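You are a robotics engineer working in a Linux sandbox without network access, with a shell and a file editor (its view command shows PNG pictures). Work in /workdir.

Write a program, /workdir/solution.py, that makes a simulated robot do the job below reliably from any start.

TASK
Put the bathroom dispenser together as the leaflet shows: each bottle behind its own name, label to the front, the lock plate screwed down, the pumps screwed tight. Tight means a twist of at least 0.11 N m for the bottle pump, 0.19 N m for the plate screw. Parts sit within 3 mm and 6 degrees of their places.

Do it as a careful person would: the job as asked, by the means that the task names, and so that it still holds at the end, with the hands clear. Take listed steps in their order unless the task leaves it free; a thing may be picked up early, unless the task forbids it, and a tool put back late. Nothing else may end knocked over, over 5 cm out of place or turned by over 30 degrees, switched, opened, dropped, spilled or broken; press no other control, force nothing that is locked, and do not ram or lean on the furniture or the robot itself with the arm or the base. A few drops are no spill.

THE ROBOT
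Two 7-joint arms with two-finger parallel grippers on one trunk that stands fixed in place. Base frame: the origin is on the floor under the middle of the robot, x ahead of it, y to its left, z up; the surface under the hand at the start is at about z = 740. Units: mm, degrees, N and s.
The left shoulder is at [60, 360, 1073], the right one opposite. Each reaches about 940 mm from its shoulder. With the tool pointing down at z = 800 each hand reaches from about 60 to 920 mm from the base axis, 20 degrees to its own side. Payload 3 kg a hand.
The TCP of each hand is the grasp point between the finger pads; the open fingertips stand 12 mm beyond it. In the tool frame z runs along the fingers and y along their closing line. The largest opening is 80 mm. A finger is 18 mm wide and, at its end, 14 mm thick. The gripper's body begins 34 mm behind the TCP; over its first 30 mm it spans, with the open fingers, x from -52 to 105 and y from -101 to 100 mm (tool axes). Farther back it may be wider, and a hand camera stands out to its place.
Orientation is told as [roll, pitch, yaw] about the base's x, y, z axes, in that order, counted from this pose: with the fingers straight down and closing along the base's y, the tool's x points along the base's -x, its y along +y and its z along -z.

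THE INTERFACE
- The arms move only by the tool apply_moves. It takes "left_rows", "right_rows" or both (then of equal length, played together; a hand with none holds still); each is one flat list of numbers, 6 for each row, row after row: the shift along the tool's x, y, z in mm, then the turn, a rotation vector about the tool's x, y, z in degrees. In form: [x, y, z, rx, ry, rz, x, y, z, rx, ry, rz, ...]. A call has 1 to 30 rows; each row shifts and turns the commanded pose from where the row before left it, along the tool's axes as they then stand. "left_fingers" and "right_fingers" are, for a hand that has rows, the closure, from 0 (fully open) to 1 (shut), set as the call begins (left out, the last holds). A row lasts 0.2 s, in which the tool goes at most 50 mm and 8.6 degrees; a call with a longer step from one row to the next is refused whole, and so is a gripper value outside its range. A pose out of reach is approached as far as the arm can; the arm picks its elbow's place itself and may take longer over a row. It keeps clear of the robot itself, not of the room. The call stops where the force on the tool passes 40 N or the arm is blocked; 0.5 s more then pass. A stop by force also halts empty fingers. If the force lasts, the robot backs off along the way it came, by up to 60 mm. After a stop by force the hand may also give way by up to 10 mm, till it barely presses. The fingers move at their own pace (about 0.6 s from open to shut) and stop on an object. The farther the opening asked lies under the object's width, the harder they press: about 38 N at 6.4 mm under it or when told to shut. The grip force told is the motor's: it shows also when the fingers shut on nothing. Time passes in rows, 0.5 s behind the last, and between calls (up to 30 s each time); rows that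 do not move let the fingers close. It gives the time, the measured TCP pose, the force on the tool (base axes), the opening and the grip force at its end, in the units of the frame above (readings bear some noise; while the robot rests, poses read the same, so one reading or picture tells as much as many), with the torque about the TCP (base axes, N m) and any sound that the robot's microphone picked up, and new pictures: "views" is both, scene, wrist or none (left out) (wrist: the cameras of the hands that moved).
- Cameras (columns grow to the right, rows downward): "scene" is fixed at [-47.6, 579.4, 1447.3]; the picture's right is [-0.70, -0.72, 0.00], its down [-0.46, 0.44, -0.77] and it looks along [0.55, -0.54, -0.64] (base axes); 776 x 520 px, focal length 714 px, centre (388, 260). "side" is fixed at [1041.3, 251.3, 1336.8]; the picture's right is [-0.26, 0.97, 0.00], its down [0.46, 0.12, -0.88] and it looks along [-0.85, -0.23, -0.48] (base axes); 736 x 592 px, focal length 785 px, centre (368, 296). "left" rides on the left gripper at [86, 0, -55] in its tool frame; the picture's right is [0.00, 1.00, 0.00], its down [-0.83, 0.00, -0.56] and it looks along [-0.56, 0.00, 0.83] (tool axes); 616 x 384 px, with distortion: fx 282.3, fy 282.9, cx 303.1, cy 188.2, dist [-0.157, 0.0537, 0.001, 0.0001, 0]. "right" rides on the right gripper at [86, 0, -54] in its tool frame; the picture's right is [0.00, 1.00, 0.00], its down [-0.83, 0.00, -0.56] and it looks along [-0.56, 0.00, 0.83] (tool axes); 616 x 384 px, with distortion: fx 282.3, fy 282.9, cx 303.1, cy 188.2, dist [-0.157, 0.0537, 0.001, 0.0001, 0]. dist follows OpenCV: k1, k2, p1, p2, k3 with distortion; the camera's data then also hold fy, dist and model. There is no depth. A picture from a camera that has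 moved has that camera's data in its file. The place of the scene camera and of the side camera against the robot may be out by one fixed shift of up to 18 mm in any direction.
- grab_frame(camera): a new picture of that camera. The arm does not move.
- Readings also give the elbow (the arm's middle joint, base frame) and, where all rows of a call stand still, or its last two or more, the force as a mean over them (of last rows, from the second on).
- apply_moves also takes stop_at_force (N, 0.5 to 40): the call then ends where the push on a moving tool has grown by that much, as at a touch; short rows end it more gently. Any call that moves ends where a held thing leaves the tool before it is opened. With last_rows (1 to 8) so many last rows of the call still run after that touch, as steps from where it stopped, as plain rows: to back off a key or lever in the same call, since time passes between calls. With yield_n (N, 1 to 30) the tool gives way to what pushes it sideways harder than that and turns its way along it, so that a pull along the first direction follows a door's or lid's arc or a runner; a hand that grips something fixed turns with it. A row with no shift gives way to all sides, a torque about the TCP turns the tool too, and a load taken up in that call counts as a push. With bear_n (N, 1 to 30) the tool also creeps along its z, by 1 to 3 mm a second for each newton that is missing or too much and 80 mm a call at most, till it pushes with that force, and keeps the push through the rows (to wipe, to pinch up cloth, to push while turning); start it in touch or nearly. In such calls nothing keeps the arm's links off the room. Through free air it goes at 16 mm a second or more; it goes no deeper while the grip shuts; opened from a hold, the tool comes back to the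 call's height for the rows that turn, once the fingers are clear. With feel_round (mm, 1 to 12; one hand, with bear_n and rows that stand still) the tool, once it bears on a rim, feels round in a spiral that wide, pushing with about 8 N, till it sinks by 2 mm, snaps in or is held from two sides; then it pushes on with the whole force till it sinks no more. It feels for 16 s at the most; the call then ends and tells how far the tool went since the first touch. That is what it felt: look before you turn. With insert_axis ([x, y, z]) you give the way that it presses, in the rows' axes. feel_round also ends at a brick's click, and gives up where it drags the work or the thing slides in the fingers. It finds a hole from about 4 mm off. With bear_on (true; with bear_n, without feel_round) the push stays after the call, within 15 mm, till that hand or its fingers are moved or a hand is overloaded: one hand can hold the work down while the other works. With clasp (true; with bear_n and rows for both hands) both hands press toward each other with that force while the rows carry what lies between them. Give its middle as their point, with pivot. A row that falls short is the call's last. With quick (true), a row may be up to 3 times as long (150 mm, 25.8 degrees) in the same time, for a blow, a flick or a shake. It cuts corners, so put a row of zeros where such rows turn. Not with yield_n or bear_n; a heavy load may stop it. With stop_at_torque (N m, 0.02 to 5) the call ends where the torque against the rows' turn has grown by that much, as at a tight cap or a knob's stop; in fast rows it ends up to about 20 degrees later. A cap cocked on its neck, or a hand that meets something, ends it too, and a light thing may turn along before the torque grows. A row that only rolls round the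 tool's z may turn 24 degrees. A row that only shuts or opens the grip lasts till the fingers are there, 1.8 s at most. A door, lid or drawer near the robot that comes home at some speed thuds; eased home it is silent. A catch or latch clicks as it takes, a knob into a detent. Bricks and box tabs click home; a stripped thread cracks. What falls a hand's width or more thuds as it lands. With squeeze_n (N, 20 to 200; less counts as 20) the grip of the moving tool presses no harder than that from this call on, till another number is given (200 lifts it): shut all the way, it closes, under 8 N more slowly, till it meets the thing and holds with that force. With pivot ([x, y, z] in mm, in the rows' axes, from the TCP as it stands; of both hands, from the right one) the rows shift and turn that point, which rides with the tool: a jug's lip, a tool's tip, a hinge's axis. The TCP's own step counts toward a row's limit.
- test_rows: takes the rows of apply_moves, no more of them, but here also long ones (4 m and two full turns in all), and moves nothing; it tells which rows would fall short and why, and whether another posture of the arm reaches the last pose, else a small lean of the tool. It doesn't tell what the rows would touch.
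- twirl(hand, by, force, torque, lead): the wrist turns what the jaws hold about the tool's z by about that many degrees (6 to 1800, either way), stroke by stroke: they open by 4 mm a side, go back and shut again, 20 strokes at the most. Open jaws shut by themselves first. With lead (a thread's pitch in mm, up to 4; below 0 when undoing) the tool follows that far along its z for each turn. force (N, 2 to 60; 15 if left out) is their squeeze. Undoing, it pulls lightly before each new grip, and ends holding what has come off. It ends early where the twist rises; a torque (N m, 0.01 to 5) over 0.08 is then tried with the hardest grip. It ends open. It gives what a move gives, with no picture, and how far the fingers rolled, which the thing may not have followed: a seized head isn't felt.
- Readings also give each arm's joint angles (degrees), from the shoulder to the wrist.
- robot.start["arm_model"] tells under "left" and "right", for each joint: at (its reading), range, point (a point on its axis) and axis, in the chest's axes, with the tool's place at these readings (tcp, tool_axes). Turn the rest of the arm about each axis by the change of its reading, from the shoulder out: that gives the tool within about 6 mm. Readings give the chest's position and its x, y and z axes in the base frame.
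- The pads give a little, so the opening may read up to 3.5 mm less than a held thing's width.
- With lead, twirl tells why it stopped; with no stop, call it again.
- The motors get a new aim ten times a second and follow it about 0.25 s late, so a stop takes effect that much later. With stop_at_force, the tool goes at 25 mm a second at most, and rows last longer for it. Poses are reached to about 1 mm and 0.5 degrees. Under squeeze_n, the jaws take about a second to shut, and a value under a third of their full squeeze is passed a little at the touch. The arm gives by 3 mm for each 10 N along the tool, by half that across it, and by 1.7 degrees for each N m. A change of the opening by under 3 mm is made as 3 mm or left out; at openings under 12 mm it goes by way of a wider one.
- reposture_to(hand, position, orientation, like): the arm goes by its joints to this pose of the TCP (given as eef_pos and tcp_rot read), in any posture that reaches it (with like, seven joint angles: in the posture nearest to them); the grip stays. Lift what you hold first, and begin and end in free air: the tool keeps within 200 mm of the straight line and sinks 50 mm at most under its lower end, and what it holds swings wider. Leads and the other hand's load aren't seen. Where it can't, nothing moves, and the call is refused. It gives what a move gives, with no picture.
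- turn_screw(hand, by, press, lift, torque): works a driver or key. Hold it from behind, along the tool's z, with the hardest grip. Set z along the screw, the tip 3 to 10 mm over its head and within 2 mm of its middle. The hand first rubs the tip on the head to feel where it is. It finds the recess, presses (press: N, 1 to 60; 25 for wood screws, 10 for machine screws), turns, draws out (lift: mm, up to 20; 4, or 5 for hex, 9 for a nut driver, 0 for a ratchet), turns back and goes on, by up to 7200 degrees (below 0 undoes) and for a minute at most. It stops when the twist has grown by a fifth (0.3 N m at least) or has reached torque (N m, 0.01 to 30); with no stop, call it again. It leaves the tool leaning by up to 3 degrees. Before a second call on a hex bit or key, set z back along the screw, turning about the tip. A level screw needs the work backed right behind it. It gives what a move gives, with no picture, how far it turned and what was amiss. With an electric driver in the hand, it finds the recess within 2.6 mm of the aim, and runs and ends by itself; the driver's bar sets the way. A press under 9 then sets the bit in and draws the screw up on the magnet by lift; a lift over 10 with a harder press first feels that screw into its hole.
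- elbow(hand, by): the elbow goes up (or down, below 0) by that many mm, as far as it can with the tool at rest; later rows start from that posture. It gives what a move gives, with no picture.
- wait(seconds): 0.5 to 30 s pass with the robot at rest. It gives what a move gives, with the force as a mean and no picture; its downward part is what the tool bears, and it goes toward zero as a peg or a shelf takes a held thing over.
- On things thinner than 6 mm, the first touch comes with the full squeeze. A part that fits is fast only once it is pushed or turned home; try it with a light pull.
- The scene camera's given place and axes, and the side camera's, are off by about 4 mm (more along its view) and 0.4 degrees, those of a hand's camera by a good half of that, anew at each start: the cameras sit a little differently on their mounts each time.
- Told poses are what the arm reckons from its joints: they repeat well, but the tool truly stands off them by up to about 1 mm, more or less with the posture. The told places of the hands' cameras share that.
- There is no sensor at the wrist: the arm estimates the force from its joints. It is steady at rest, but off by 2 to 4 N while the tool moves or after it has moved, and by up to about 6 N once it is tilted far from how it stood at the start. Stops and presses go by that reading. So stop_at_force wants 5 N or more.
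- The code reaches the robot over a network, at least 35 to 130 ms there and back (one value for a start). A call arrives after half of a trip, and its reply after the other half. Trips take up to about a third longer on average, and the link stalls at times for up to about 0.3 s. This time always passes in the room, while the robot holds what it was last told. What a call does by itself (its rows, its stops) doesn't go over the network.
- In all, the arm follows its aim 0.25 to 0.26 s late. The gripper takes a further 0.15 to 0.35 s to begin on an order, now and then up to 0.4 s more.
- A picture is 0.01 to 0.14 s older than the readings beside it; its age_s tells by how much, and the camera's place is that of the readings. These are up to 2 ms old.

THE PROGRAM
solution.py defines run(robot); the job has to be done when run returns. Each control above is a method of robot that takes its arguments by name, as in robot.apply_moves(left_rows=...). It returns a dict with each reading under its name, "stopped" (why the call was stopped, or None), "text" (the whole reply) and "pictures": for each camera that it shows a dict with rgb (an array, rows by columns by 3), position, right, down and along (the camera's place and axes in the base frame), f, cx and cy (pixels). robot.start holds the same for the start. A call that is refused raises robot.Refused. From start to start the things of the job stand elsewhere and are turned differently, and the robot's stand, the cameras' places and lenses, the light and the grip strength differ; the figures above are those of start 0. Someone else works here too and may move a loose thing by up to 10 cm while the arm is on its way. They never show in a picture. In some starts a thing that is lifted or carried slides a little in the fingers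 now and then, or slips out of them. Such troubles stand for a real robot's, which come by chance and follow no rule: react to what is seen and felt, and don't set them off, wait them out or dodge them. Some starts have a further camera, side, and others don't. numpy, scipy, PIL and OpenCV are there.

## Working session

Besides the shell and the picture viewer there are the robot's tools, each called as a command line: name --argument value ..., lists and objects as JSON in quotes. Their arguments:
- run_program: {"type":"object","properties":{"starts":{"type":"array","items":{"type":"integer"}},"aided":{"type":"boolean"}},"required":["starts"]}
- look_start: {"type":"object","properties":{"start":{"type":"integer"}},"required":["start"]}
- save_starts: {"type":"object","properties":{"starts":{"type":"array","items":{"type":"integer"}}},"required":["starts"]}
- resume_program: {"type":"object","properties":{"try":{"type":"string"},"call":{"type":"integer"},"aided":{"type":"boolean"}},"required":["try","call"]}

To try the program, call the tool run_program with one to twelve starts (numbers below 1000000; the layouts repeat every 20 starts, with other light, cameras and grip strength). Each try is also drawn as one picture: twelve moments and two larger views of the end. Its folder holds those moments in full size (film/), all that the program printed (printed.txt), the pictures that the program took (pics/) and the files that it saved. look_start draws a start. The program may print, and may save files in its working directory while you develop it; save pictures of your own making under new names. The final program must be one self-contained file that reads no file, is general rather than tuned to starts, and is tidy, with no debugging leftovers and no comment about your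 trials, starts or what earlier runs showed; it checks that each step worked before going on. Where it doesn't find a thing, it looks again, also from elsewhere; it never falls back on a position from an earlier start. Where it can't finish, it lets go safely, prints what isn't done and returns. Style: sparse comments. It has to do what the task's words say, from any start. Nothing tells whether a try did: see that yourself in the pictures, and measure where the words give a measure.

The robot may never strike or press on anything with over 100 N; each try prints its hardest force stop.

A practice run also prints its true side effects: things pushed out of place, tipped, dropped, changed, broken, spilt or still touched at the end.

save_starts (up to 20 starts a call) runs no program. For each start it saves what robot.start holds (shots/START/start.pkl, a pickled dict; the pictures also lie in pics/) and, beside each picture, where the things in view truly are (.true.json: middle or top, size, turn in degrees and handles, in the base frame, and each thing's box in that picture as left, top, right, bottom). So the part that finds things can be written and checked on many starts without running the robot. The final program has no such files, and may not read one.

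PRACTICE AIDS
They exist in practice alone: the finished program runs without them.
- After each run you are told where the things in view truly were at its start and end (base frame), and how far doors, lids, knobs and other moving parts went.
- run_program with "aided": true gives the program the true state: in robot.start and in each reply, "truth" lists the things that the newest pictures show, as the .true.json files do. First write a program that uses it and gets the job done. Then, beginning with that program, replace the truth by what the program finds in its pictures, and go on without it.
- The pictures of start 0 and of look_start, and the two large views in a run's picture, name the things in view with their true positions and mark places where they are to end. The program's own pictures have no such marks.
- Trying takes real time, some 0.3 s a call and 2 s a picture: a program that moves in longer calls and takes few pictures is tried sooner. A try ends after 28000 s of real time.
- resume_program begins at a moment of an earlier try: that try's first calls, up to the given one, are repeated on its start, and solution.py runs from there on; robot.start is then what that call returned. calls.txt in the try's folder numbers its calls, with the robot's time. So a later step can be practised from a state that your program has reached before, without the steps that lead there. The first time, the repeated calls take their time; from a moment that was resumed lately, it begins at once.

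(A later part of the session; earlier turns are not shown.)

```bash
cd /workdir/dev/src; cat e_hands.py
```

```text
# ---------------------------------------------------------------- hands in the scene

ACROSS = 270.0


@lru_cache(None)
def leaning(lean, half):
    return spin(Y * (90 + lean)) @ spin(Z * half)


class Scene:
    """The things on the board, as last seen."""

    def __init__(self):
        self.floor = TABLE_HEIGHT + BOARD_THICKNESS
        self.board = Thing(BOARD, upright((470, 0, self.floor)), "board", False)
        self.things = []
        self.fixtures = self.add(FIXTURES, "stands", self.board)
        self.leaflet = self.add(LEAFLET, "leaflet", self.board)

    def add(self, model, name, carrier=None):
        self.things.append(Thing(model, upright((0, 0, 0)), name, False, carrier))
        return self.things[-1]

    def resting(self, *but):
        return [thing for thing in self.things if thing.found and not thing.held and thing not in but]

    @property
    def ceiling(self):
        tops = [thing.corners[:, 2].max() for thing in self.resting(self.leaflet)]
        return max([self.floor + POCKET_FLOOR + BOTTLE_HEIGHT, *tops]) + 22

    def on_board(self, points, margin=0.0):
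        return np.all(np.abs(carry(inverse(self.board.pose), points)[:, :2]) < BOARD_HALF + margin, axis=1)

    def over_ground(self, points):
        """How far the lowest point is above the board, or above the table beside it."""
        return (points[:, 2] - self.floor + BOARD_THICKNESS * ~self.on_board(points, 8)).min()

    def obstacles(self, *but):
        return Obstacles(self.resting(*but))

    def way_down(self, model, tool, obstacles):
        """The least gap round a hand on its way down to a pose."""
        gap = Obstacles.FAR * (self.over_ground(carry(tool, model.corners)) > 0)
        for height in (4, 15, 35, 70):
            if gap > 2:
                gap = min(gap, obstacles.clearance(model, drawn(tool, height)))
        return gap

    def across(self, thing, side):
        """The grasps at one station of a fallen thing."""
        roll = heading(thing.R.T @ -Z)
        if thing.model in BOTTLES.values():
            roll -= wrap(roll, 90)
        rolled = spin(Z * roll)
        for lean, half in itertools.product(side.leans, (0, 180)):
            R = rolled @ leaning(lean, half)
            p = Z * side.station - R[:, 2] * side.back
            p += thing.R[2] * max(0, 0.6 - self.over_ground(carry(compose(thing.pose, (p, R)), FINGER_ENDS)))
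            yield Grasp((p, R), side.opening, side.width, abs(lean) / 40, True)

    def grasps(self, thing):
        if thing.tipped:
            return [grasp for side in thing.model.sides for grasp in self.across(thing, side)]
        return thing.model.grasps

    def snatches(self, thing):
        """Grasps that start beside or askew of a hemmed-in thing, which the fingers then drag into line."""
        obstacles, cloud, grasps = self.obstacles(thing), carry(thing.pose, thing.model.cloud), []
        aside, ends = unit(np.cross(Z, thing.R[:, 2])), thing.model.corners[:, 2]
        for station, skew, offset in itertools.product(np.arange(ends.min(), ends.max() + 2, 6), range(-40, 41, 10), range(-30, 31, 10)):
            pivot, ghosts = thing.at(0, 0, station), []
            for share in (0.5, 1):
                S = spin(Z * skew * share)
                ghosts.append(Thing(thing.model, (pivot + share * offset * aside + S @ (thing.p - pivot), S @ thing.R)))
            if all(obstacles.clearance(thing.model, raised(ghost.pose, 5)) > 0 for ghost in ghosts) or not (skew or offset):
                for grasp in self.across(ghosts[1], Side(station, 0, 0, (0, 20, -20, 40, -40), 4)):
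                    tool = compose(ghosts[1].pose, grasp.pose)
                    local = carry(inverse(tool), cloud)
                    opening = 10 * int(np.abs(local[np.abs(local[:, 0]) < 14, 1]).max(initial=0) / 5 + 2)
                    cost = grasp.cost + abs(skew) / 40 + abs(offset) / 40 + (station > ends.max() - 20) + (station < ends.min() + 5)
                    if opening <= 80:
                        grasps.append(grasp._replace(opening=opening, cost=cost, start=compose(inverse(thing.pose), tool)))
        return grasps

    def centred(self, thing, grasp, obstacles):
        """A snatch, begun a little to one side where the hand has more room."""
        (p, R), model, itself = grip_on(thing, grasp), gripper(grasp.opening), Obstacles([thing])
        nudges = sorted(itertools.product((-4, -2, 0, 2, 4), repeat=3), key=norm)
        tool = max(((p + (x, y, 0), spin(Z * 1.2 * yaw) @ R) for x, y, yaw in nudges),
                   key=lambda tool: min(10, self.way_down(model, tool, obstacles), 3 * itself.clearance(model, tool)))
        return grasp._replace(start=compose(inverse(thing.pose), tool))

    def refit(self, thing, views, reaches=NEAR):
        """Fits a thing in the ways that it can have moved where it is, with no more play than it needs."""
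        plays, frame = [FLAT if thing.fallen else thing.model.standing], LEVEL
        if thing.held:
            plays = thing.model.in_hand if views[0].lens is thing.carrier.lens else [IN_OTHER_HAND]
            frame = thing.carrier.pose[1]
        start, best = thing.pose, None
        for play in plays:
            thing.pose = start
            match = fit(thing, views, self.resting(), play, frame, reaches)
            if best is None or match > best[0] + 0.1:
                best = match, thing.pose
            if match > SURE_MATCH:
                break
        thing.match, thing.pose = best
        return thing.match

    def shows(self, thing, views):
        """Whether the views show a thing about where it should be. If so, its pose is refined."""
        before = thing.pose
        for reaches in (NEAR, WIDE):
            if self.refit(thing, views, reaches) > GOOD_MATCH:
                return True
            thing.pose = before
        return False


class Obstacles:
    FAR = 30.0

    def __init__(self, things):
        self.cloud = np.vstack([np.zeros((0, 3))] + [carry(thing.pose, thing.model.cloud) for thing in things])

    def clearance(self, model, pose):
        """The gap round a model at a pose."""
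        local, gap = carry(inverse(pose), self.cloud), self.FAR
        local = local[np.all((local > model.corners.min(0) - gap) & (local < model.corners.max(0) + gap), axis=1)]
        for solid in model.solids:
            near = np.all((local > solid.corners.min(0) - gap) & (local < solid.corners.max(0) + gap), axis=1)
            gap = solid.distance(local[near]).min(initial=gap)
            if gap < 0:
                break
        return gap


def grip_on(thing, grasp):
    """The tool's pose as the fingers begin to shut."""
    return compose(thing.pose, grasp.start or grasp.pose)


class Hand(Arm):
    """An arm with its camera and its load, which keeps clear of the scene."""

    def __init__(self, link, name, scene):
        super().__init__(link, name)
        self.scene, self.other = scene, None
        self.lens = Lens(link.now["pictures"][name], self.pose)
        self.load, self.grasp, self.misses = None, None, []

    @property
    def body(self):
        return Thing(gripper(round(self.width)), self.pose)

    def parts(self, tool):
        """The hand and its load with the tool at a pose."""
        load = [Thing(self.load.model, compose(tool, self.load.local))] if self.load else []
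        return [Thing(gripper(round(self.width)), tool), *load]

    def above(self, pose, extra=0.0):
        """The pose, raised till hand and load are over everything on the board."""
        lowest = min(part.corners[:, 2].min() for part in self.parts(pose))
        return raised(pose, max(0, self.scene.ceiling + extra - lowest))

    def reach(self, pose, opening=None):
        """Up, across and down to a pose. The way across rises where it nears the leaflet."""
        leaflet = Obstacles([self.scene.leaflet] * self.scene.leaflet.found)
        for extra in range(0, 161, 20):
            start, goal = self.above(self.aim, extra), self.above(pose, extra)
            way = self.path(start, goal, self.read("joint angles")[6], 40, 20)[0]
            parts = [part for tool in way for part in self.parts(tool)]
            if all(part.corners[:, 2].min() > self.scene.ceiling - 8 and leaflet.clearance(part.model, part.pose) > 8
                   for part in parts):
                break
        goals = [start] * (norm(start[0] - self.aim[0]) > 2) + [goal] + [pose] * (norm(goal[0] - pose[0]) > 0.1)
        if opening is not None and abs(opening - self.width) > 3:
            self.go(*goals[:1])
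            self.go(*goals[1:] or goals, opening=opening)
        else:
            self.go(*goals)
        self.feel_load()

    def park(self):
        """Makes room for the other hand. A load stays over the board."""
        if self.load:
            spot = np.maximum(self.scene.board.at(-30, self.side * 250, 0), (420, -np.inf, 0))
            pose = self.above((spot, self.aim[1]))
        else:
            pose = vec(400, self.side * 540, 1090), pointing(0)
        if norm(pose[0] - self.aim[0]) > 15:
            self.reach(pose, None if self.load else 80)

    def ease(self, poses, grasps, obstacles):
        """What it costs to come down to each pose, open for its grasp; infinite where that can't be done."""
        costs, fair = np.full(len(poses), np.inf), {}
        for i, ((p, R), grasp) in enumerate(zip(poses, grasps)):
            if self.side * p[1] > -ACROSS and R[2, 2] < 0.3:
                gap = self.scene.way_down(gripper(grasp.opening), (p, R), obstacles)
                if gap > 2:
                    missed = sum(norm(p - miss[0]) < 20 and norm(R - miss[1]) < 0.6 for miss in self.misses)
                    fair[i] = ramp(-self.side * p[1], 0, ACROSS) + 4 * ramp(-gap, -10, -2) + 2 * missed
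        if fair:
            ends, top = [poses[i] for i in fair], self.scene.ceiling + 110
            rooms = self.room(ends + [(at_height(p, max(p[2] + 30, top)), R) for p, R in ends]).reshape(2, -1).min(0)
            costs[list(fair)] = np.where(rooms > 3, list(fair.values()) + 1.5 * ramp(-rooms, -18, -3), np.inf)
        return costs

    # looking

    def in_the_way(self, tool):
        moving = {self.other.body: self.other.pose}
        if self.other.load:
            moving[self.other.load] = self.other.load.pose
        if self.load:
            moving[self.load] = compose(tool, self.load.local)
        return moving

    def view(self):
        self.play([STILL], views="wrist")
        return View(self.link.now["pictures"][self.name], self.lens, self.pose, self.width, self.in_the_way(self.pose))

    def viewpoint(self, at, distance, yaw, pitch=0.0, aside=0.0):
        R = pointing(yaw, pitch)
        ray = R @ spin(Y * -25) @ spin(X * aside) @ Z
        p = at - ray * distance - R @ self.lens.mount[0]
        return p + ray * (self.above((p, R))[0][2] - p[2]) / ray[2], R

    def look_at(self, points, subject=None, unlike=(), facing=None, distances=(200, 290), pitches=(0, 18, -14)):
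        """A view of the points, from the nearest place that shows most of them from a new side."""
        centre, others = points.mean(0), self.scene.resting()
        leans = [(0, 0), (0, 30), (0, -30)] if self.load else [(pitch, 0) for pitch in pitches]
        poses = [self.viewpoint(centre, distance, yaw, *lean)
                 for distance in distances for yaw in range(0, 360, 30) for lean in leans]
        leaflet = Obstacles([self.scene.leaflet] * self.scene.leaflet.found)
        here, wrist = self.aim[0], self.read("joint angles")[6]
        options = []
        for pose, room in zip(poses, self.room(poses)):
            if room > 8 and self.side * pose[0][1] > -ACROSS:
                sight = Sight(self.lens, pose, self.width, self.in_the_way(pose))
                side = unit(sight.eye[0] - centre)
                cost = norm(pose[0] - here) / 3000 + abs(self.wrist_angle(*pose) - wrist) / 2000
                cost += norm(sight.eye[0] - centre) / 1000 + ramp(-room, -28, -8) / 4
                cost += max([ramp(side @ unit(view.eye[0] - centre), 0.7, 1) / 2 for view in unlike], default=0)
                behind = points + (points - sight.eye[0]) * (points[:, 2:] - self.scene.floor) / (sight.eye[0] - points)[:, 2:]
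                cost += 0.3 * np.mean(~self.scene.on_board(behind))
                cost += 0 if facing is None else ramp(-side @ facing, -0.55, -0.2)
                options.append((cost, sight))
        best, chosen = np.inf, None
        for cost, sight in sorted(options, key=lambda option: option[0]):
            if cost < best and all(leaflet.clearance(part.model, part.pose) > 20 for part in self.parts(sight.hand.pose)):
                cost += 1 - sight.sees(points, others, subject).mean()
                if cost < best:
                    best, chosen = cost, sight.hand.pose
        if chosen is None:
            raise Trouble(f"the {self.name} hand can't look there")
        self.reach(chosen)
        return self.view()

    def check(self, thing, view=None):
        """Refines a thing's pose from where the hand is. A doubt that another look has cleared is not raised twice."""
        view = view or self.view()
        in_view = view.sees(thing.marks, self.scene.resting(), thing).mean() > 0.3
        if in_view and not self.scene.shows(thing, [view]):
            if thing.doubted is None or norm(thing.doubted - thing.local[0]) > 3:
                thing.doubted = thing.local[0]
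                raise Trouble(f"the {thing.name} is not where it was")

    # handling

    def feel_load(self):
        if self.load and self.width < 0.5 * self.grasp.width:
            thing = self.load
            self.leave(None)
            thing.found = False
            raise Trouble(f"the {thing.name} slipped out of the fingers")

    def find_load(self):
        """Finds the load again where it has slid in the fingers."""
        thing, views = self.load, [self.view()]
        if self.scene.shows(thing, views):
            return
        (p, R), best = thing.local, (GOOD_MATCH, thing.local)
        step, thing.doubted = min(6, np.ptp(thing.model.corners[:, 2]) / 8), None
        for x, z, tilt in itertools.product((0, -1, 1), (0, -1, 1, 2), (0, -8, 8, -16, 16, -26, 26)):
            thing.local = spin(Y * tilt) @ p + step * vec(x, 0, z), spin(Y * tilt) @ R
            match = fit(thing, views, self.scene.resting(), SLID, self.pose[1]) - 0.03 * norm([x, z, tilt / 10])
            best = (match, thing.local) if match > best[0] else best
        thing.local = best[1]

    def retreat(self):
        """Leaves whatever it was at, into free air, in the usual posture."""
        self.play([STILL] * 3)
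        if self.load and self.width < 0.5 * self.grasp.width:
            self.load.found = False
            self.leave(None)
        elif not self.load:
            self.grip(min(80, self.width + 18))
            meeting = self.other.load and norm(self.other.pose[0] - self.pose[0]) < 220
            self.play(self.rows([backed(self.aim, 100 if meeting else 20)], 8.0))
        self.play(self.rows([self.above(self.aim, 30)], 15.0))
        if abs(self.read("joint angles")[2] - self.seed(*self.aim)[2]) > 60:
            self.unwind(*self.above(self.aim, 100))

    def close_on(self, thing, grasp):
        off = self.pose[1].T @ (grip_on(thing, grasp)[0] - self.pose[0])
        width = self.grip(0, thing.model.squeeze)
        if not (3 < width < grasp.opening - 5 if grasp.start else grasp.width - 4.5 < width < grasp.width + 2):
            self.grip(grasp.opening)
            raise Trouble(f"the {thing.name} was not gripped well")
        p, R = inverse(grasp.pose)
        thing.carrier, thing.local = self, (p + off * (1, 0, 1), R)
        self.load, self.grasp = thing, grasp._replace(width=grasp.width or width)

    def pick(self, thing, grasp):
        def over():
            return drawn(grip_on(thing, grasp), drop)

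        drop = thing.corners[:, 2].max() + 24 - grip_on(thing, grasp)[0][2]
        self.misses.append(grip_on(thing, grasp))
        self.reach(self.above(over()), grasp.opening)
        self.check(thing)
        self.go(over())
        self.check(thing)
        self.settle(over())
        if self.sink(grip_on(thing, grasp)) and self.pose[0][2] > grip_on(thing, grasp)[0][2] + 1.5:
            raise Trouble(f"the fingers met something on their way to the {thing.name}")
        self.close_on(thing, grasp)
        self.misses.pop()
        self.shift(Z * 20, step=8.0)
        self.go(self.above(self.aim), step=30.0)
        self.feel_load()

    def holding_at(self, pose):
        """The tool's pose that puts the load at this pose."""
        return compose(pose, inverse(self.load.local))

    def easiest(self, seats):
        """The seat that the load is most easily put on."""
        poses = [self.holding_at(seat.pose) for seat in seats]
        costs = self.ease(poses, [self.grasp] * len(poses), self.scene.obstacles())
        if not np.isfinite(costs.min()):
            raise Trouble(f"the {self.name} hand can't put the {self.load.name} in its place")
        return seats[np.argmin(costs + [norm(rotvec_of(R.T @ self.aim[1])) / 1000 for _, R in poses])]

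    def hover(self, seat, height):
        """Brings the load over a seat, looking at the load and at what it is to go on."""
        self.other.park()
        self.reach(self.above(self.holding_at(seat.pose)))
        for _ in range(2):
            view = self.view()
            self.check(self.load, view)
            if seat.carrier in self.scene.things:
                self.check(seat.carrier, view)
            self.settle(raised(self.holding_at(seat.pose), height), self.load.local[0])

    def lower(self, pose, force=8.0):
        """Lowers the load till it rests. Returns how far it stays above the pose."""
        tool = self.holding_at(pose)
        if self.aim[0][2] < tool[0][2] + 16 or not self.sink(raised(tool, 4), force):
            self.sink(raised(tool, -9), force, 1.5)
        self.feel_load()
        return self.load.p[2] - pose[0][2]

    def lower_in(self, pose, slack=2.0, depth=5.0):
        """Lowers the load into its place, feeling round for the opening where it stands on a rim."""
        gap, before = self.lower(pose), np.inf
        while slack < gap < before - 2:
            self.play([STILL] * 2, bear_n=6, feel_round=3, insert_axis=(self.aim[1].T @ -Z).tolist())
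            before, gap = gap, self.lower((at_height(self.load.p, pose[0][2]), self.load.R))
        if not -depth < gap <= slack:
            raise Trouble(f"the {self.load.name} does not come to rest in its place")

    def leave(self, onto):
        self.load.pass_to(onto)
        self.load = None

    def withdraw(self, opening):
        self.grip(opening)
        self.go(backed(self.aim, 20), step=8.0)
        self.go(self.above(self.aim))

    def put_in(self, seat, height, slack=2.0):
        self.hover(seat, height)
        self.lower_in(seat.pose, slack)
        self.leave(seat.carrier)
        self.withdraw(self.grasp.opening)
```

```bash
cd /workdir/dev/src; sed -n 1,310p g_job.py
```

```text
# ---------------------------------------------------------------- moving things

APPROACH = 130.0
STEEP = 58.0
Plan = namedtuple("Plan", "cost hand grasp")


def anything(hand, grasp):
    return 0.0


def turned(seat):
    """A seat for a round thing, at all yaws."""
    return [Thing(None, compose(seat.local, upright((0, 0, 0), yaw)), carrier=seat.carrier) for yaw in range(0, 360, 30)]


def room_between(given, taken):
    """The gap between two hands while a thing passes from one grasp to the other."""
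    shapes = [Thing(gripper(round(opening)), backed(given.pose, back))
              for opening, back in ((given.width, 0), (given.opening, 0), (given.opening, 40))]
    obstacles = Obstacles(shapes)
    return min(obstacles.clearance(gripper(taken.opening), backed(taken.pose, back)) for back in (0, 30, 60))


class Mover(Finder):
    """Chooses hands and grasps, and takes things up. A purpose tells what it costs to go on with a hand and a grasp."""

    def to_seats(self, thing, seats, tilt=None, only=None):
        """With a tilt, rough grasps will do too, as long as the hand ends up leaning no more than that."""
        obstacles = self.scene.obstacles(thing)

        def purpose(hand, grasp):
            if only not in (None, hand) or grasp.rough and not tilt:
                return np.inf
            poses = [compose(seat.pose, grasp.pose) for seat in seats]
            poses = [pose for pose in poses if -pose[1][2, 2] > np.cos(np.radians(tilt or 90))]
            return hand.ease(poses, [grasp] * len(poses), obstacles).min(initial=np.inf)

        return purpose

    def to_hands(self, wanted):
        def purpose(hand, grasp):
            gap = max((room_between(grasp, end) for end in wanted.get(hand.other, ())), default=0)
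            return 3 * ramp(-gap, -12, -4) if gap > 4 else np.inf

        return purpose

    def plan(self, thing, purpose, start=None, grasps=None):
        """The easiest hand and grasp for a purpose, or None."""
        ghost, obstacles = Thing(thing.model, start or thing.pose), self.scene.obstacles(thing)
        grasps = [grasp for grasp in grasps or self.scene.grasps(ghost) if -grip_on(ghost, grasp)[1][2, 2] > 0.5]
        tools, itself, best = [grip_on(ghost, grasp) for grasp in grasps], Obstacles([ghost]), Plan(np.inf, None, None)
        for hand in self.hands:
            if not hand.load:
                costs = hand.ease(tools, grasps, obstacles) + [grasp.cost for grasp in grasps]
                for i in np.argsort(costs):
                    if costs[i] < best.cost and itself.clearance(gripper(grasps[i].opening), tools[i]) > 1:
                        best = min(best, Plan(costs[i] + purpose(hand, grasps[i]), hand, grasps[i]), key=lambda plan: plan.cost)
        return best if best.hand else None

    def take(self, thing, plan):
        if not plan:
            raise Trouble(f"no hand can get at the {thing.name}")
        plan.hand.other.park()
        plan.hand.pick(thing, plan.grasp)
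        return plan.hand

    def free_spots(self, thing, lying):
        """Groups of seats on open parts of the board, the nearest and roomiest first."""
        model, obstacles = thing.model, self.scene.obstacles(thing)
        tall = obstacles.cloud[obstacles.cloud[:, 2] > self.scene.floor + 45]
        stances = [(tilt, height) for tilt, height, _ in model.stances
                   if (tilt[2, 2] < 0.7) == lying and abs(height + (model.corners @ tilt[2]).min()) < 3]
        spots = carry(self.board.pose, lattice(np.linspace(-90, 90, 5), np.arange(-270, 271, 45), 0))

        def remoteness(spot):
            return norm((spot - thing.middle)[:2]) - 8 * min(120, np.linalg.norm((tall - spot)[:, :2], axis=1).min())

        for spot in sorted(spots, key=remoteness):
            turns = [(spin(Z * yaw) @ self.board.R @ tilt, height) for yaw in range(0, 360, 45) for tilt, height in stances]
            seats = [Thing(model, (at_height(spot - R @ model.middle, self.scene.floor + height), R)) for R, height in turns]
            seats = [seat for seat in seats if self.scene.on_board(seat.corners).all()
                     and obstacles.clearance(model, raised(seat.pose, 10)) > 8]
            if seats:
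                yield seats

    def set_down(self, hand, seats):
        thing, seat = hand.load, hand.easiest(seats)
        if seat.carrier:
            return hand.put_in(seat, 15 - thing.model.corners[:, 2].min(), 4)
        hand.other.park()
        hand.reach(raised(hand.holding_at(seat.pose), 25))
        hand.lower(seat.pose)
        hand.leave(None)
        thing.pose, thing.found = seat.pose, not seat.lies
        hand.withdraw(min(80, hand.width + 18))

    def put_aside(self, hand):
        """Leaves a hand's load where it is safe."""
        thing = hand.load
        holes = [turned(seat) for seat in self.seats(thing) if thing in self.pumps + self.screws and self.is_free(seat, thing)]
        for stops in itertools.chain(holes, self.free_spots(thing, False), self.free_spots(thing, True)):
            if np.isfinite(self.to_seats(thing, stops, STEEP)(hand, hand.grasp)):
                return self.set_down(hand, stops)
        raise Trouble(f"there is no room to put the {thing.name} down")

    def stand_up(self, thing, stops):
        self.set_down(self.fetch(thing, self.to_seats(thing, stops, STEEP)), stops)
        self.find(thing)

    def rough_grasps(self, thing):
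        """The most promising ways to get hold of a thing at all."""
        grasps = self.scene.grasps(thing) + (self.scene.snatches(thing) if thing.tipped else [])
        obstacles, tools = self.scene.obstacles(thing), [grip_on(thing, grasp) for grasp in grasps]
        costs = np.min([hand.ease(tools, grasps, obstacles) for hand in self.hands], axis=0) + [grasp.cost for grasp in grasps]
        grasps = [grasps[i] for i in np.argsort(costs)[:50] if np.isfinite(costs[i])]
        return [self.scene.centred(thing, grasp, obstacles) if grasp.start else grasp for grasp in grasps]

    def shift(self, thing, purpose):
        """Moves a thing to where it can be taken up for a purpose."""
        grasps, options = self.rough_grasps(thing), []
        for stops in itertools.islice(self.free_spots(thing, thing.tipped), 14 if grasps else 0):
            for stop in stops:
                onward = self.plan(thing, purpose, stop.pose)
                if onward:
                    options.append((onward.cost + norm(stop.p - thing.p) / 300, stop))
        best = None
        for cost, stop in sorted(options, key=lambda option: option[0]):
            plan = (not best or cost < best[0] - 2) and self.plan(thing, self.to_seats(thing, [stop], STEEP), grasps=grasps)
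            if plan and (not best or cost + plan.cost < best[0]):
                best = cost + plan.cost, plan, stop
        if best:
            self.set_down(self.take(thing, best[1]), [best[2]])
            self.find(thing)

    def fetch(self, thing, purpose):
        """Takes a thing up for a purpose, first moving it to a better place if need be."""
        if thing.held:
            if np.isfinite(purpose(thing.carrier, thing.carrier.grasp)):
                return thing.carrier
            self.put_aside(thing.carrier)
            self.find(thing)
        plan = self.plan(thing, purpose)
        if not plan:
            self.shift(thing, purpose)
            plan = self.plan(thing, purpose)
        return self.take(thing, plan)

    def meetings(self, thing, grips):
        """Poses of a thing in mid-air for two hands at these poses in its frame, the easiest first."""
        axes = [grips[hand][1][:, 2] for hand in self.hands]
        middle = np.mean([grips[hand][0] for hand in self.hands], axis=0)
        level = Rotation.align_vectors([(0, 1, -1), (0, -1, -1)], axes)[0].as_matrix()
        poses = []
        for x, y, yaw, lean in itertools.product((380, 430, 480), (-60, 0, 60), (0, 25, -25), (0, 15, -15)):
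            R = spin(Z * yaw) @ spin(X * lean) @ level
            pose = vec(x, y, 0) - R @ middle, R
            parts = [Thing(thing.model, pose)] + [Thing(gripper(80), compose(pose, grips[hand])) for hand in self.hands]
            poses.append((pose[0] + Z * (self.scene.ceiling + 10 - min(part.corners[:, 2].min() for part in parts)), R))
        rooms = [hand.room([backed(compose(pose, grips[hand]), back) for pose in poses])
                 for hand in self.hands for back in (0, APPROACH)]
        leaflet = Obstacles([self.scene.leaflet])
        for room, pose in sorted(zip(np.min(rooms, axis=0), poses), key=lambda pair: -pair[0]):
            if room > 5 and all(leaflet.clearance(gripper(80), compose(pose, grip)) > 20 for grip in grips.values()):
                yield room, pose

    def hand_over(self, thing, grasps):
        """Passes a held thing to the other hand, which takes it by one of the grasps."""
        giver, taker = thing.carrier, thing.carrier.other
        held = inverse(thing.local)
        options = []
        for grasp in grasps:
            gap = room_between(giver.grasp._replace(pose=held), grasp)
            for room, pose in itertools.islice(self.meetings(thing, {giver: held, taker: grasp.pose}), int(gap > 3)):
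                options.append((min(room, 25) + min(gap, 15) - 5 * grasp.cost, grasp, pose))
        if not options:
            raise Trouble(f"the {thing.name} can't be passed to the {taker.name} hand")
        _, grasp, pose = max(options, key=lambda option: option[0])

        def before(back):
            return backed(compose(thing.pose, grasp.pose), back)

        taker.park()
        giver.reach(giver.holding_at(pose))
        taker.reach(before(APPROACH), grasp.opening)
        for back in (60, 0):
            taker.check(thing)
            if taker.sink(before(back)):
                raise Trouble(f"the fingers met something on their way to the {thing.name}")
        taker.close_on(thing, grasp)
        giver.load = None
        giver.grip(giver.grasp.opening)
        giver.go(backed(giver.aim, APPROACH), step=20.0)
        giver.park()
        taker.feel_load()


# ---------------------------------------------------------------- the job

TRIES = 8
STROKE = 186.5
SCREW_TWIST, PUMP_TWIST = 0.28, 0.17


def turn_since(before, after):
    """How far the tool has turned clockwise, seen from above."""
    return wrap(swing_twist(before)[1] - swing_twist(after)[1] - 90) + 90


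def seat_over(points, z):
    """The pose whose y axis runs from the last point to the first."""
    return upright(at_height(np.mean(points, axis=0), z), heading(points[0] - points[-1]) - 90)


class Job(Mover):

    def __init__(self, link):
        super().__init__(link)
        self.done = set()
        self.screw_in, self.pump_on, self.to_turn = {}, {}, {}
        self.driver_home, self.driver_side = None, None

    def seat_bottle(self, bottle):
        seat = self.holder.seat(0, self.pocket[bottle], POCKET_FLOOR)
        self.find(bottle)
        if bottle.fallen:
            self.stand_up(bottle, [stop for stops in itertools.islice(self.free_spots(bottle, False), 4) for stop in stops])
        if not bottle.held:
            self.read_label(bottle)
        hand = self.fetch(bottle, self.to_seats(bottle, [seat]))
        hand.other.park()
        if not self.confirm(self.holder, hand):
            self.find(self.holder)
        hand.put_in(seat, POCKET_RIM - POCKET_FLOOR + 10)
        view = self.look_at_side(bottle, 0)
        if not self.scene.shows(bottle, [view]):
            raise Trouble(f"the {bottle.name} does not stand in its pocket")
        bottle.pose = seat.pose
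        if self.faces(bottle, [view]).get(0, 1) < PRINTED / 2:
            self.labelled.discard(bottle)
            raise Trouble(f"the {bottle.name} does not show its label")
        self.done.add(bottle)

    def plate_seats(self):
        return [self.holder.seat(0, 0, POST_HEIGHT, yaw=yaw) for yaw in (0, 180)]

    def take_plate(self):
        self.find(self.plate)
        only = None if self.done.issuperset(self.bottles) else self.right
        self.fetch(self.plate, self.to_seats(self.plate, self.plate_seats(), only=only))

    def measure_tops(self):
        """Locates the holder by its posts. Returns the middles of the necks, in the holder's frame."""
        def tops():
            return ([self.holder.at(0, y, POST_HEIGHT) for y in POSTS],
                    [self.holder.at(0, y, POCKET_FLOOR + BOTTLE_HEIGHT) for y in POCKETS])

        self.find(self.holder)
        hand = self.plate.carrier.other
        hand.other.park()
        view = hand.look_at(np.vstack(tops()), self.holder, distances=(200, 240))
        hand.check(self.holder, view)
        self.holder.pose = seat_over([centre_of(POST_TOP, top, view, "post") for top in tops()[0]], self.holder.p[2])
        return carry(inverse(self.holder.pose), [centre_of(MOUTH, top, view, "neck") for top in tops()[1]])

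    def lay_plate(self):
        hand, necks = self.plate.carrier, self.measure_tops()
        log("  necks", *necks)
        seat = hand.easiest(self.plate_seats())
        over_necks = Thing(None, compose(seat_over(necks, POST_HEIGHT), (0 * Z, seat.local[1])), carrier=self.holder)
        height = necks[0][2] - POST_HEIGHT
        hand.hover(over_necks, height + 6)
        for _ in range(3):
            view = hand.view()
            hand.check(self.plate, view)
            view.moving.clear()
            guess = min(carry(self.holder.pose, necks), key=lambda neck: norm(neck - view.eye[0]))
            error = centre_of(MOUTH, guess, view, "neck") - guess
            self.holder.pose = self.holder.p + error, self.holder.R
            hand.settle(raised(hand.holding_at(over_necks.pose), height + 6), self.plate.local[0])
            if norm(error) < 1.5:
                break
        hand.lower_in(raised(over_necks.pose, height - 9), 5, np.inf)
        if not hand.sink(raised(hand.holding_at(seat.pose), 6), 15, 3.0):
            hand.settle(raised(hand.holding_at(seat.pose), 6), self.plate.local[0])
        hand.lower_in(seat.pose, 7)
        hand.leave(self.holder)
        hand.withdraw(hand.grasp.opening)
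        self.plate.pose = seat.pose
        if not self.confirm(self.plate):
            raise Trouble("the lock plate does not lie on its posts")
        self.done.add(self.plate)

    def spare(self, things, used, place):
        """The handiest of the things that are not used up."""
        def handiness(thing):
            plan = thing.found and not thing.held and self.plan(thing, anything)
            away = norm((thing.p - place)[:2])
            return not thing.held, not thing.found, away > 10, not plan, thing.fallen, away + 50 * (plan.cost if plan else 0)

        return min((thing for thing in things if thing not in used.values()), key=handiness)

    def set_screw(self, screw, y):
        """Stands a screw in a post. Returns the hand, which still holds it."""
        seats = turned(self.plate.seat(0, y, PLATE_THICKNESS + SCREW_LOOSE))
        hand = self.fetch(screw, self.to_seats(screw, seats, 105))
        seat, height = hand.easiest(seats), SCREW_LENGTH - SCREW_LOOSE + 5
        hand.hover(seat, height)
```

```bash
cd /workdir/dev/src; sed -n 311,605p g_job.py; cat dbg.py
```

```text
        for _ in range(3):
            view = hand.view()
            hand.check(screw, view)
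            guess = self.plate.at(0, y, PLATE_THICKNESS)
            error = centre_of(HOLE, guess, view, "screw hole") - guess
            self.plate.pose = self.plate.p + error, self.plate.R
            hand.settle(raised(hand.holding_at(seat.pose), height), screw.local[0], 0.3)
            if norm(error) < 1:
                break
        hand.lower_in(seat.pose, 2.2, 3)
        return hand

    def start_screw(self, y):
        """Puts a screw in. One that lies is first stood up in the post that a level hand gets at."""
        screw = self.spare(self.screws, self.screw_in, self.plate.at(0, y, 0))
        self.find(screw)
        upending = screw.fallen
        hand = self.set_screw(screw, max(POSTS) if upending else y)
        hand.leave(self.plate)
        if not upending:
            self.run_down(hand, screw, y)
        hand.withdraw(hand.grasp.opening)

    def run_down(self, hand, screw, y):
        """Turns a screw in with the fingers, then feels how far its head stands proud."""
        hand.press(4); st(hand, "pressed")
        for _ in range(3):
            hand.twirl(760, SCREW_PITCH); st(hand, "twirled")
            if hand.width < 8:
                raise Trouble("the screw does not stay in its hole")
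        hand.go(backed(hand.aim, 10), step=8.0)
        hand.grip(0)
        head = self.plate.at(0, y, PLATE_THICKNESS + SCREW_HEAD)
        hand.sink((head + Z * (FINGERTIP - 7), hand.aim[1]), 6, 1.5)
        proud = hand.pose[0][2] - FINGERTIP - head[2]; log("proud", proud)
        screw.pose = upright(head + Z * np.clip(proud, 0, SCREW_LOOSE - SCREW_HEAD))
        if not -2.5 < proud < 3.5:
            raise Trouble("the screw does not go down its thread")
        self.screw_in[y] = screw

    def stroke_start(self, hand, screw):
        """The yaw from which the wrist can turn a whole stroke clockwise."""
        return hand.yaw_for(screw.p, hand.WRIST_MID) + STROKE / 2

    def driving_room(self, hand, screw):
        start = self.stroke_start(hand, screw)
        return hand.room([(screw.p + Z * 220, pointing(start - turn)) for turn in np.linspace(0, STROKE, 4)]).min()

    def take_driver(self, screw):
        """Brings the screwdriver end-on into a hand that can turn the screw."""
        rooms = {hand: min(self.driving_room(hand, screw) for screw in self.screws if screw not in self.done) for hand in self.hands}
        users = [hand for hand in self.hands if rooms[hand] > 10] or [max(self.hands, key=lambda h: self.driving_room(h, screw))]
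        log("rooms", list(rooms.values()))
        if self.driver.held and (self.driver.carrier.other if self.driver.crosswise else self.driver.carrier) not in users:
            self.return_driver()
        if not self.driver.held:
            self.find(self.driver)
            self.driver_home = self.driver_home or Thing(None, self.driver.pose)
            self.driver_side = self.fetch(self.driver, self.to_hands(dict.fromkeys(users, DRIVER.grasps))).grasp
        if self.driver.crosswise:
            self.hand_over(self.driver, DRIVER.grasps)
        return self.driver.carrier

    def return_driver(self):
        if not self.driver.held:
            self.find(self.driver)
            self.fetch(self.driver, self.to_seats(self.driver, [self.driver_home], STEEP))
        if not self.driver.crosswise:
            self.hand_over(self.driver, [self.driver_side])
        self.driver.carrier.put_in(self.driver_home, 15, 4)
        if not self.confirm(self.driver):
            raise Trouble("the screwdriver does not lie where it was put")
        self.driver_home = None

    @property
    def tip(self):
        """The tip of the held screwdriver, in the tool's frame."""
        return carry(self.driver.local, DRIVER_TIP)

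    def shift_tip(self, tip):
        """Swings and slides the screwdriver in the fingers so that its tip is here."""
        R = spin(swing_between(self.driver.local[1][:, 2], unit(tip))) @ self.driver.local[1]
        self.driver.local = tip - R @ DRIVER_TIP, R

    def aim_bit(self, hand, screw):
        """Locates the bit and the screw's head in one picture."""
        view = hand.view()
        hand.check(self.plate, view)
        view.moving.clear()
        bit = Thing(BIT, (self.driver.at(*DRIVER_TIP), self.driver.R), "bit")
        if fit(bit, [view], (), vec(4, 2, 0, 0, 0, 0), hand.pose[1]) < GOOD_MATCH:
            raise Trouble("the screwdriver's bit is not where it was")
        self.shift_tip(carry(inverse(hand.pose), bit.p))
        in_hole = screw.local
        if fit(screw, [view], [self.plate], vec(2, 2, 0, 0, 0, 0), reaches=(3, 2, 2)) < GOOD_MATCH:
            screw.local = in_hole

    def gauge_bit(self, hand):
        """Touches the plate with the bit, which tells how far along the camera's ray it is."""
        hand.press(4, 5)
        eye, tip = hand.lens.mount[0], self.tip
        deeper = self.driver.at(*DRIVER_TIP)[2] - self.plate.at(0, 0, PLATE_THICKNESS)[2]
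        if abs(deeper) > 8:
            raise Trouble("the screwdriver's bit does not reach the plate where it should")
        self.shift_tip(tip + (tip - eye) * deeper / (tip - eye)[2])

    def stroke(self, hand):
        """Turns the screwdriver as far as the wrist goes. Returns whether the screw holds against it."""
        def turn(rows, step, rest=0, **options):
            return hand.play([[0, 0, 0, *unit(self.tip) * step]] * rows + [STILL] * rest, pivot=self.tip, bear_n=9, **options)

        start = hand.pose[1]
        for _ in range(3):
            left = STROKE - turn_since(start, hand.pose[1])
            stopped = left > 12 and turn(int(left / 6.2), 6.2, stop_at_torque=0.35); self.say("turn %s left %.0f" % (bool(stopped), left))
            if not stopped:
                break
            twists = [0]
            while len(twists) < 6:
                turn(1, 3, 2); self.say("step")
                twists.append(hand.read("torque")[2])
                if np.mean(twists[-2:]) > SCREW_TWIST:
                    return True
        return False

    def say(self, tag):
        hand = self.driver.carrier; screw = min(self.screws, key=lambda s: norm(s.p - hand.pose[0]))
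        log("@", tag, self.driver.at(*DRIVER_TIP) - screw.p, "tip", self.tip, "Tz", hand.read("torque")[2], "F", hand.read("wrist_force"), vs_truth(screw))

    def tighten_screw(self, y):
        screw = self.screw_in[y]
        hand = self.take_driver(screw)
        start = pointing(self.stroke_start(hand, screw))
        beside = 11 * start[:, 1] * np.sign(start[:, 1] @ (self.plate.p - screw.p))
        screw.pose = self.plate.seat(0, y, PLATE_THICKNESS + SCREW_HEAD).pose

        def over(offset):
            R = spin(swing_between(start @ unit(self.tip), -Z)) @ start
            return screw.p + offset - R @ self.tip, R

        hand.other.park()
        hand.reach(over(beside + Z * 14))
        hand.check(self.driver)
        self.aim_bit(hand, screw)
        hand.settle(over(beside + Z * 2), self.tip)
        self.gauge_bit(hand); self.say("plate")
        for shift in (0, 0, 0.7, -0.7, 0, 0):
            hand.go(over(beside + Z * 5))
            self.aim_bit(hand, screw)
            hand.settle(over(shift * start[:, 0] + Z * 3), self.tip, 0.25); self.say("over")
            hand.press(9, 5); self.say("down")
            tight = self.stroke(hand)
            hand.play([[*unit(self.tip) * -11, 0, 0, 0], STILL]); self.say("lift")
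            if tight:
                self.done.add(screw)
                return hand.go(hand.above(hand.aim))
        raise Trouble("the screw does not get tight")

    def set_pump(self, bottle):
        """Stands a pump in a bottle. It will be tight after whole turns, so its nozzle has to point to the front now."""
        seat = bottle.seat(0, 0, BOTTLE_HEIGHT + PUMP_LOOSE, yaw=wrap(self.holder.yaw - bottle.yaw))
        pump = self.spare(self.pumps, self.pump_on, bottle.p)
        self.find(pump)
        if pump.fallen:
            self.stand_up(pump, turned(seat))
        if not pump.held:
            self.read_nozzle(pump)
        for _ in range(3):
            self.fetch(pump, self.to_seats(pump, [seat])).put_in(seat, PUMP_TUBE - PUMP_LOOSE + 10, 3)
            pump.pose = upright(at_height(pump.p, seat.p[2]), pump.yaw)
            self.read_nozzle(pump)
            if abs(wrap(pump.yaw - self.holder.yaw)) < 3.5:
                break
        self.pump_on[bottle], self.to_turn[pump] = pump, 360 * PUMP_TURNS

    def turn_pump(self, hand, pump):
        """One stroke on the collar. At the thread's end it goes on a little, and returns the twist felt there."""
        angle, last = np.clip(self.to_turn[pump], 20, 180), self.to_turn[pump] < 190
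        start = min((pointing(pump.yaw + half) for half in (0, 180)),
                    key=lambda R: abs(hand.wrist_angle(pump.p, R) - hand.side * angle / 2 - hand.WRIST_MID))
        over = pump.p + Z * 50, start
        if norm(hand.aim[0] - over[0]) > 10:
            hand.reach(over, 50)
        hand.go(over)
        hand.check(pump)
        hand.settle((pump.p + Z * 50, start))
        if hand.sink((pump.p, start), step=8.0):
            raise Trouble("the fingers met something on their way to the pump")
        if hand.grip(0, PUMP.squeeze) < 28:
            raise Trouble("the pump was not gripped well")
        top, twists = hand.press(4, 2), [0]
        hand.roll(angle, 20, bear_n=4, stop_at_torque=0.8)
        for _ in range(4 * last):
            hand.play([[0, 0, 0, 0, 0, 4], STILL], bear_n=4)
            twists.append(hand.read("torque")[2])
        sunk, turned = top - hand.pose[0][2], turn_since(start, hand.pose[1]); log("@ stroke", sunk, turned, twists)
        self.to_turn[pump] -= turned
        pump.pose = pump.p - Z * PUMP_PITCH * turned / 360, spin(Z * -turned) @ pump.R
        hand.grip(50)
        hand.go((pump.p + Z * 50, hand.aim[1]), step=20.0)
        if turned > 150 and sunk < 0.2 * PUMP_PITCH:
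            self.to_turn[pump] += turned
            raise Trouble("the pump does not go down its thread")
        return np.mean(twists[-3:])

    def tighten_pump(self, bottle):
        """It is tight when the wrist feels the twist and the nozzle stays behind the fingers."""
        pump = self.pump_on[bottle]
        hand = min(self.hands, key=lambda hand: norm(bottle.p - hand.shoulder) + 0.3 * norm(bottle.p - hand.aim[0]))
        hand.other.park()
        for _ in range(12):
            twist = self.turn_pump(hand, pump)
            if self.to_turn[pump] < 0:
                lag = self.read_nozzle(pump); log("@ lag", lag, twist, vs_truth(pump))
                if lag > 7 and twist > PUMP_TWIST:
                    return self.done.add(pump)
        raise Trouble("the pump does not get tight")

    def pending(self):
        """The steps that are still to do, in their order. The plate is taken before the middle bottle hems it in."""
        if not self.pocket:
            yield "find the parts", self.survey
        first, middle, last = sorted(self.bottles, key=lambda bottle: self.pocket.get(bottle, 0))
        for bottle in (first, last, middle):
            if bottle is middle and self.plate not in self.done and (self.plate.crosswise or not self.plate.held):
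                yield "take the lock plate", self.take_plate
            if bottle not in self.done:
                yield f"seat the {bottle.name}", partial(self.seat_bottle, bottle)
        if self.plate not in self.done:
            yield "lay the lock plate", self.lay_plate
        for side, y in zip(("right", "left"), sorted(POSTS)):
            if y not in self.screw_in:
                yield f"put in the {side} screw", partial(self.start_screw, y)
        for side, y in zip(("right", "left"), sorted(POSTS)):
            if self.screw_in.get(y) not in self.done:
                yield f"tighten the {side} screw", partial(self.tighten_screw, y)
        if self.driver_home:
            yield "put the screwdriver back", self.return_driver
        for bottle in (first, middle, last):
            if bottle not in self.pump_on:
                yield f"put a pump on the {bottle.name}", partial(self.set_pump, bottle)
            if self.pump_on.get(bottle) not in self.done:
                yield f"tighten the pump on the {bottle.name}", partial(self.tighten_pump, bottle)
        if self.board not in self.done:
            yield "clear the hands", self.clear

    def clear(self):
        for hand in self.hands:
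            hand.park()
        self.done.add(self.board)

    def let_go(self, hand):
        if hand.load is self.driver:
            self.return_driver()
        else:
            self.put_aside(hand)

    def recover(self, afresh):
        """Brings both hands into free air and takes stock. To begin afresh, they put down what they were working with."""
        for hand in sorted(self.hands, key=lambda hand: bool(hand.load)):
            hand.retreat()
        for hand in self.hands:
            if hand.load:
                hand.find_load()
        if self.pocket:
            self.find(self.holder)
        for hand in self.hands:
            if afresh and hand.load and (hand.load is not self.plate or self.done.issuperset(self.bottles)):
                self.let_go(hand)

    def assemble(self):
        tries, failed = Counter(), None
        while max(tries.values(), default=0) < TRIES:
            name = "take stock"
            try:
                if failed:
                    self.recover(afresh=tries[failed] % 3 == 0)
                name, step = next(self.pending(), (None, None))
                if not step:
                    return
                checkpoint(self, name)
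                step()
                failed = None
            except Trouble as trouble:
                print(f"Could not {name}: {trouble}.")
                tries[name] += 1
                failed = name

    def give_up(self):
        """Puts down what the hands hold and takes them away, as far as that can be done."""
        for action in (Hand.retreat, self.let_go, Hand.park):
            for hand in self.hands:
                if hand.load or action != self.let_go:
                    with suppress(Trouble):
                        action(hand)


import pickle, builtins, time as _time, os, traceback
np.set_printoptions(suppress=True, precision=1, linewidth=220)
_print = builtins.print
DBG = dict(link=None, truth={}, n=0, job=None, quiet=0)
def log(*a):
    with open("log.txt", "a") as f: _print("%4.0f" % DBG["t"] if "t" in DBG else "", *a, file=f)
def print(*a):
    log("PRINT", *a); _print(*a)
_call = Link.call
def _logged(self, control, **a):
    DBG["link"] = self; DBG["calls"] = DBG.get("calls", 0) + 1
    r = _call(self, control, **a); DBG["t"] = r["time"]
    for l in r["text"].split("\n"):
        if l and not l.startswith(("time", "left_", "right_", "chest", "left joints", "right joints", "stops so far")) and "picture" not in l: log("   >>", l[:130])
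    if r.get("pictures") and r.get("truth"): DBG["truth"] = r["truth"]
    return r
Link.call = _logged
TNAME = {"board": "board", "holder": "holder", "lock plate": "lock plate", "screwdriver": "driver", "screw": "plate screw", "pump": "pump"}
def vs_truth(t):
    key = TNAME.get(t.name, t.name.split()[0])
    c = t.middle if t.name != "board" else t.p
    T = [q for q in DBG["truth"] if key in q["name"]]
    if not T: return ""
    q = min(T, key=lambda q: norm(vec(*q["centre"]) - c)); e = c - q["centre"]
    if t.name == "board": e[2] = 0
    return "| err %5.1f %5.1f %5.1f tyaw %d tilt %d" % (*e, wrap(q["yaw"] + 90), q["tilt"])
def tilt_of(t): return np.degrees(np.arccos(np.clip(t.R[2, 2], -1, 1)))
_fit = fit
def fit(thing, views, *a, **k):
    p0, R0 = thing.pose
    m = _fit(thing, views, *a, **k)
    if not thing.name: return m
    log("  fit %-10s m%.2f v%s" % (thing.name[:10], m, ",".join(str(getattr(v, "n", "?")) for v in views)), thing.p, "yaw %.1f tilt %.1f" % (heading(thing.R[:, 2]) if thing.lies else thing.yaw, tilt_of(thing)), "d", thing.p - p0, "%.1f" % norm(rotvec_of(thing.R @ R0.T)), "HELD" if thing.held else "", vs_truth(thing))
    with open("fits.pkl", "ab") as f: pickle.dump(dict(views=[v.n for v in views], name=thing.name, before=(p0, R0), after=thing.pose, match=m, held=thing.carrier.name if thing.held else None, error=views[0].lens.error, t=DBG.get("t"),
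        others=[(o.name, o.pose) for o in DBG["job"].scene.resting(thing)], truth=DBG["truth"]), f)
    return m
_view = Hand.view
def _v(self):
    v = _view(self); DBG["n"] += 1; v.n = DBG["n"]; pic = dict(self.link.now["pictures"][self.name])
    cv2.imwrite("v%03d.png" % v.n, pic.pop("rgb")[:, :, ::-1])
    pickle.dump(dict(pic=pic, arm=self.name, tool=self.pose, width=self.width, mount=self.lens.mount, wood=self.lens.wood, error=self.lens.error, truth=self.link.now.get("truth"), other=(self.other.pose, self.other.width),
        loads=[(h.load.name, h.load.pose) for h in (self, self.other) if h.load]), open("v%03d.pkl" % v.n, "wb"))
    log(" view", v.n, self.name, self.pose[0], self.read("tcp_rot"), "q", np.round(self.read("joint angles")).astype(int), "elb", np.round(self.read("elbow")).astype(int))
    return v
Hand.view = _v
def st(arm, tag=""):
    log(tag, arm.name[0], arm.pose[0], arm.read("tcp_rot"), "F", arm.read("wrist_force"), "Tz", arm.read("torque")[2], "w", arm.width)
def traced(cls, *names, state=False):
    for name in names:
        def wrap_(f, name=name):
            def g(self, *a, **k):
                if not state: log("#", name, *[getattr(x, "name", "") for x in a], "call", DBG.get("calls"))
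                r = f(self, *a, **k)
                if state: st(self, "  %s -> %s" % (name, np.round(r, 1) if isinstance(r, float) else r))
                return r
            return g
        if hasattr(cls, name): setattr(cls, name, wrap_(getattr(cls, name)))
_init = Finder.__init__
def _i(self, link):
    DBG["job"] = self; _init(self, link)
Finder.__init__ = _i
_faces = Finder.faces
def _f(self, b, views):
    r = _faces(self, b, views); log("  faces", b.name, "yaw %.0f" % b.yaw, {k: round(v, 2) for k, v in r.items()}, vs_truth(b)); return r
Finder.faces = _f
traced(Finder, "survey", "calibrate", "find", "spot", "read_label", "read_tags")
traced(Hand, "pick", "hover", "withdraw")
traced(Hand, "close_on", "lower", state=True)
traced(Arm, "sink", "settle", state=True)
traced(Mover, "hand_over", "set_down", "fetch", "shift", "stand_up", "put_aside")
traced(Job, "seat_bottle", "lay_plate", "take_plate", "take_driver", "return_driver", "start_screw", "tighten_screw", "set_pump", "tighten_pump")
def describe(thing, g):
    p, R = grip_on(thing, g); s = "yaw %.0f" % swing_twist(R)[1]
    if g.rough: s += " z%.0f lean%.0f open%.0f" % (g.pose[0][2], np.degrees(np.arcsin(-g.pose[1][2, 2])), g.opening)
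    if g.start: s += " skew%.0f off%.0f" % (norm(rotvec_of(g.start[1] @ g.pose[1].T)), norm(g.start[0] - g.pose[0]))
    return s
_plan = Mover.plan
def _p(self, thing, *a, **k):
    t0 = _time.process_time(); r = _plan(self, thing, *a, **k)
    if len(a) > 1: return r
    log("  plan", thing.name, r and ("%.2f" % r.cost, r.hand.name, describe(thing, r.grasp)), "%.1fs" % (_time.process_time() - t0)); return r
Mover.plan = _p

import io, base64
def _shared():
    d = {k: v for k, v in globals().items() if isinstance(v, (type, Model)) and getattr(v, "__module__", None) == Job.__module__ or isinstance(v, Model)}
    d.update({"B" + k: v for k, v in BOTTLES.items()}); return d
def checkpoint(job, name):
    log("=====", name, "call", DBG.get("calls"))
    ids = {id(v): k for k, v in _shared().items()}; link = job.left.link; ids[id(link.robot)] = "robot"; ids[id(link.now)] = "now"
    class P(pickle.Pickler):
        def persistent_id(self, o): return ids.get(id(o))
    with open("state%03d.pkl" % DBG.get("calls", 0), "wb") as f: P(f).dump((job, DBG["n"], DBG.get("calls", 0)))
def restore(robot, blob):
    d = dict(_shared(), robot=robot, now=robot.start)
    class U(pickle.Unpickler):
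        def persistent_load(self, k): return d[k]
    job, DBG["n"], DBG["calls"] = U(io.BytesIO(base64.b64decode(blob))).load(); DBG["job"] = job
    Thing.doubted = None
    for h in job.hands: h.__dict__.setdefault("misses", [])
    return job
STATE = None
def make_job(robot):
    return restore(robot, STATE) if STATE else Job(Link(robot))

# fault injection: DROPS = [(name, nth pick, travel mm)]
DROPS = []
_picks = Counter()
_close_on = Hand.close_on
def _co(self, thing, grasp):
    _close_on(self, thing, grasp)
    kind = thing.name.split()[-1]; _picks[kind] += 1
    DBG["drop" + self.name] = next((d for k, n, d in DROPS if k == kind and n == _picks[kind]), None)
Hand.close_on = _co
_play = Arm.play
def _pl(self, rows, opening=None, **options):
    left = DBG.get("drop" + self.name)
    if left is None or not self.load or options: return _play(self, rows, opening, **options)
    run = np.cumsum([norm(r[:3]) for r in rows])
    if run[-1] < left:
        DBG["drop" + self.name] = left - run[-1]; return _play(self, rows, opening, **options)
    k = int(np.searchsorted(run, left)); DBG["drop" + self.name] = None
    if k > 1: _play(self, rows[:k - 1], opening)
    log("INJECT drop", self.load.name, self.load.middle)
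    _play(self, (rows[max(k - 1, 0):] + [STILL] * 4)[:4], min(80, self.width + 14))
    _play(self, [STILL] * 4); _play(self, [STILL], 0); self.aim, self.aim_known = self.pose, False
    return "the held thing left the tool (injected)"
Arm.play = _pl
```

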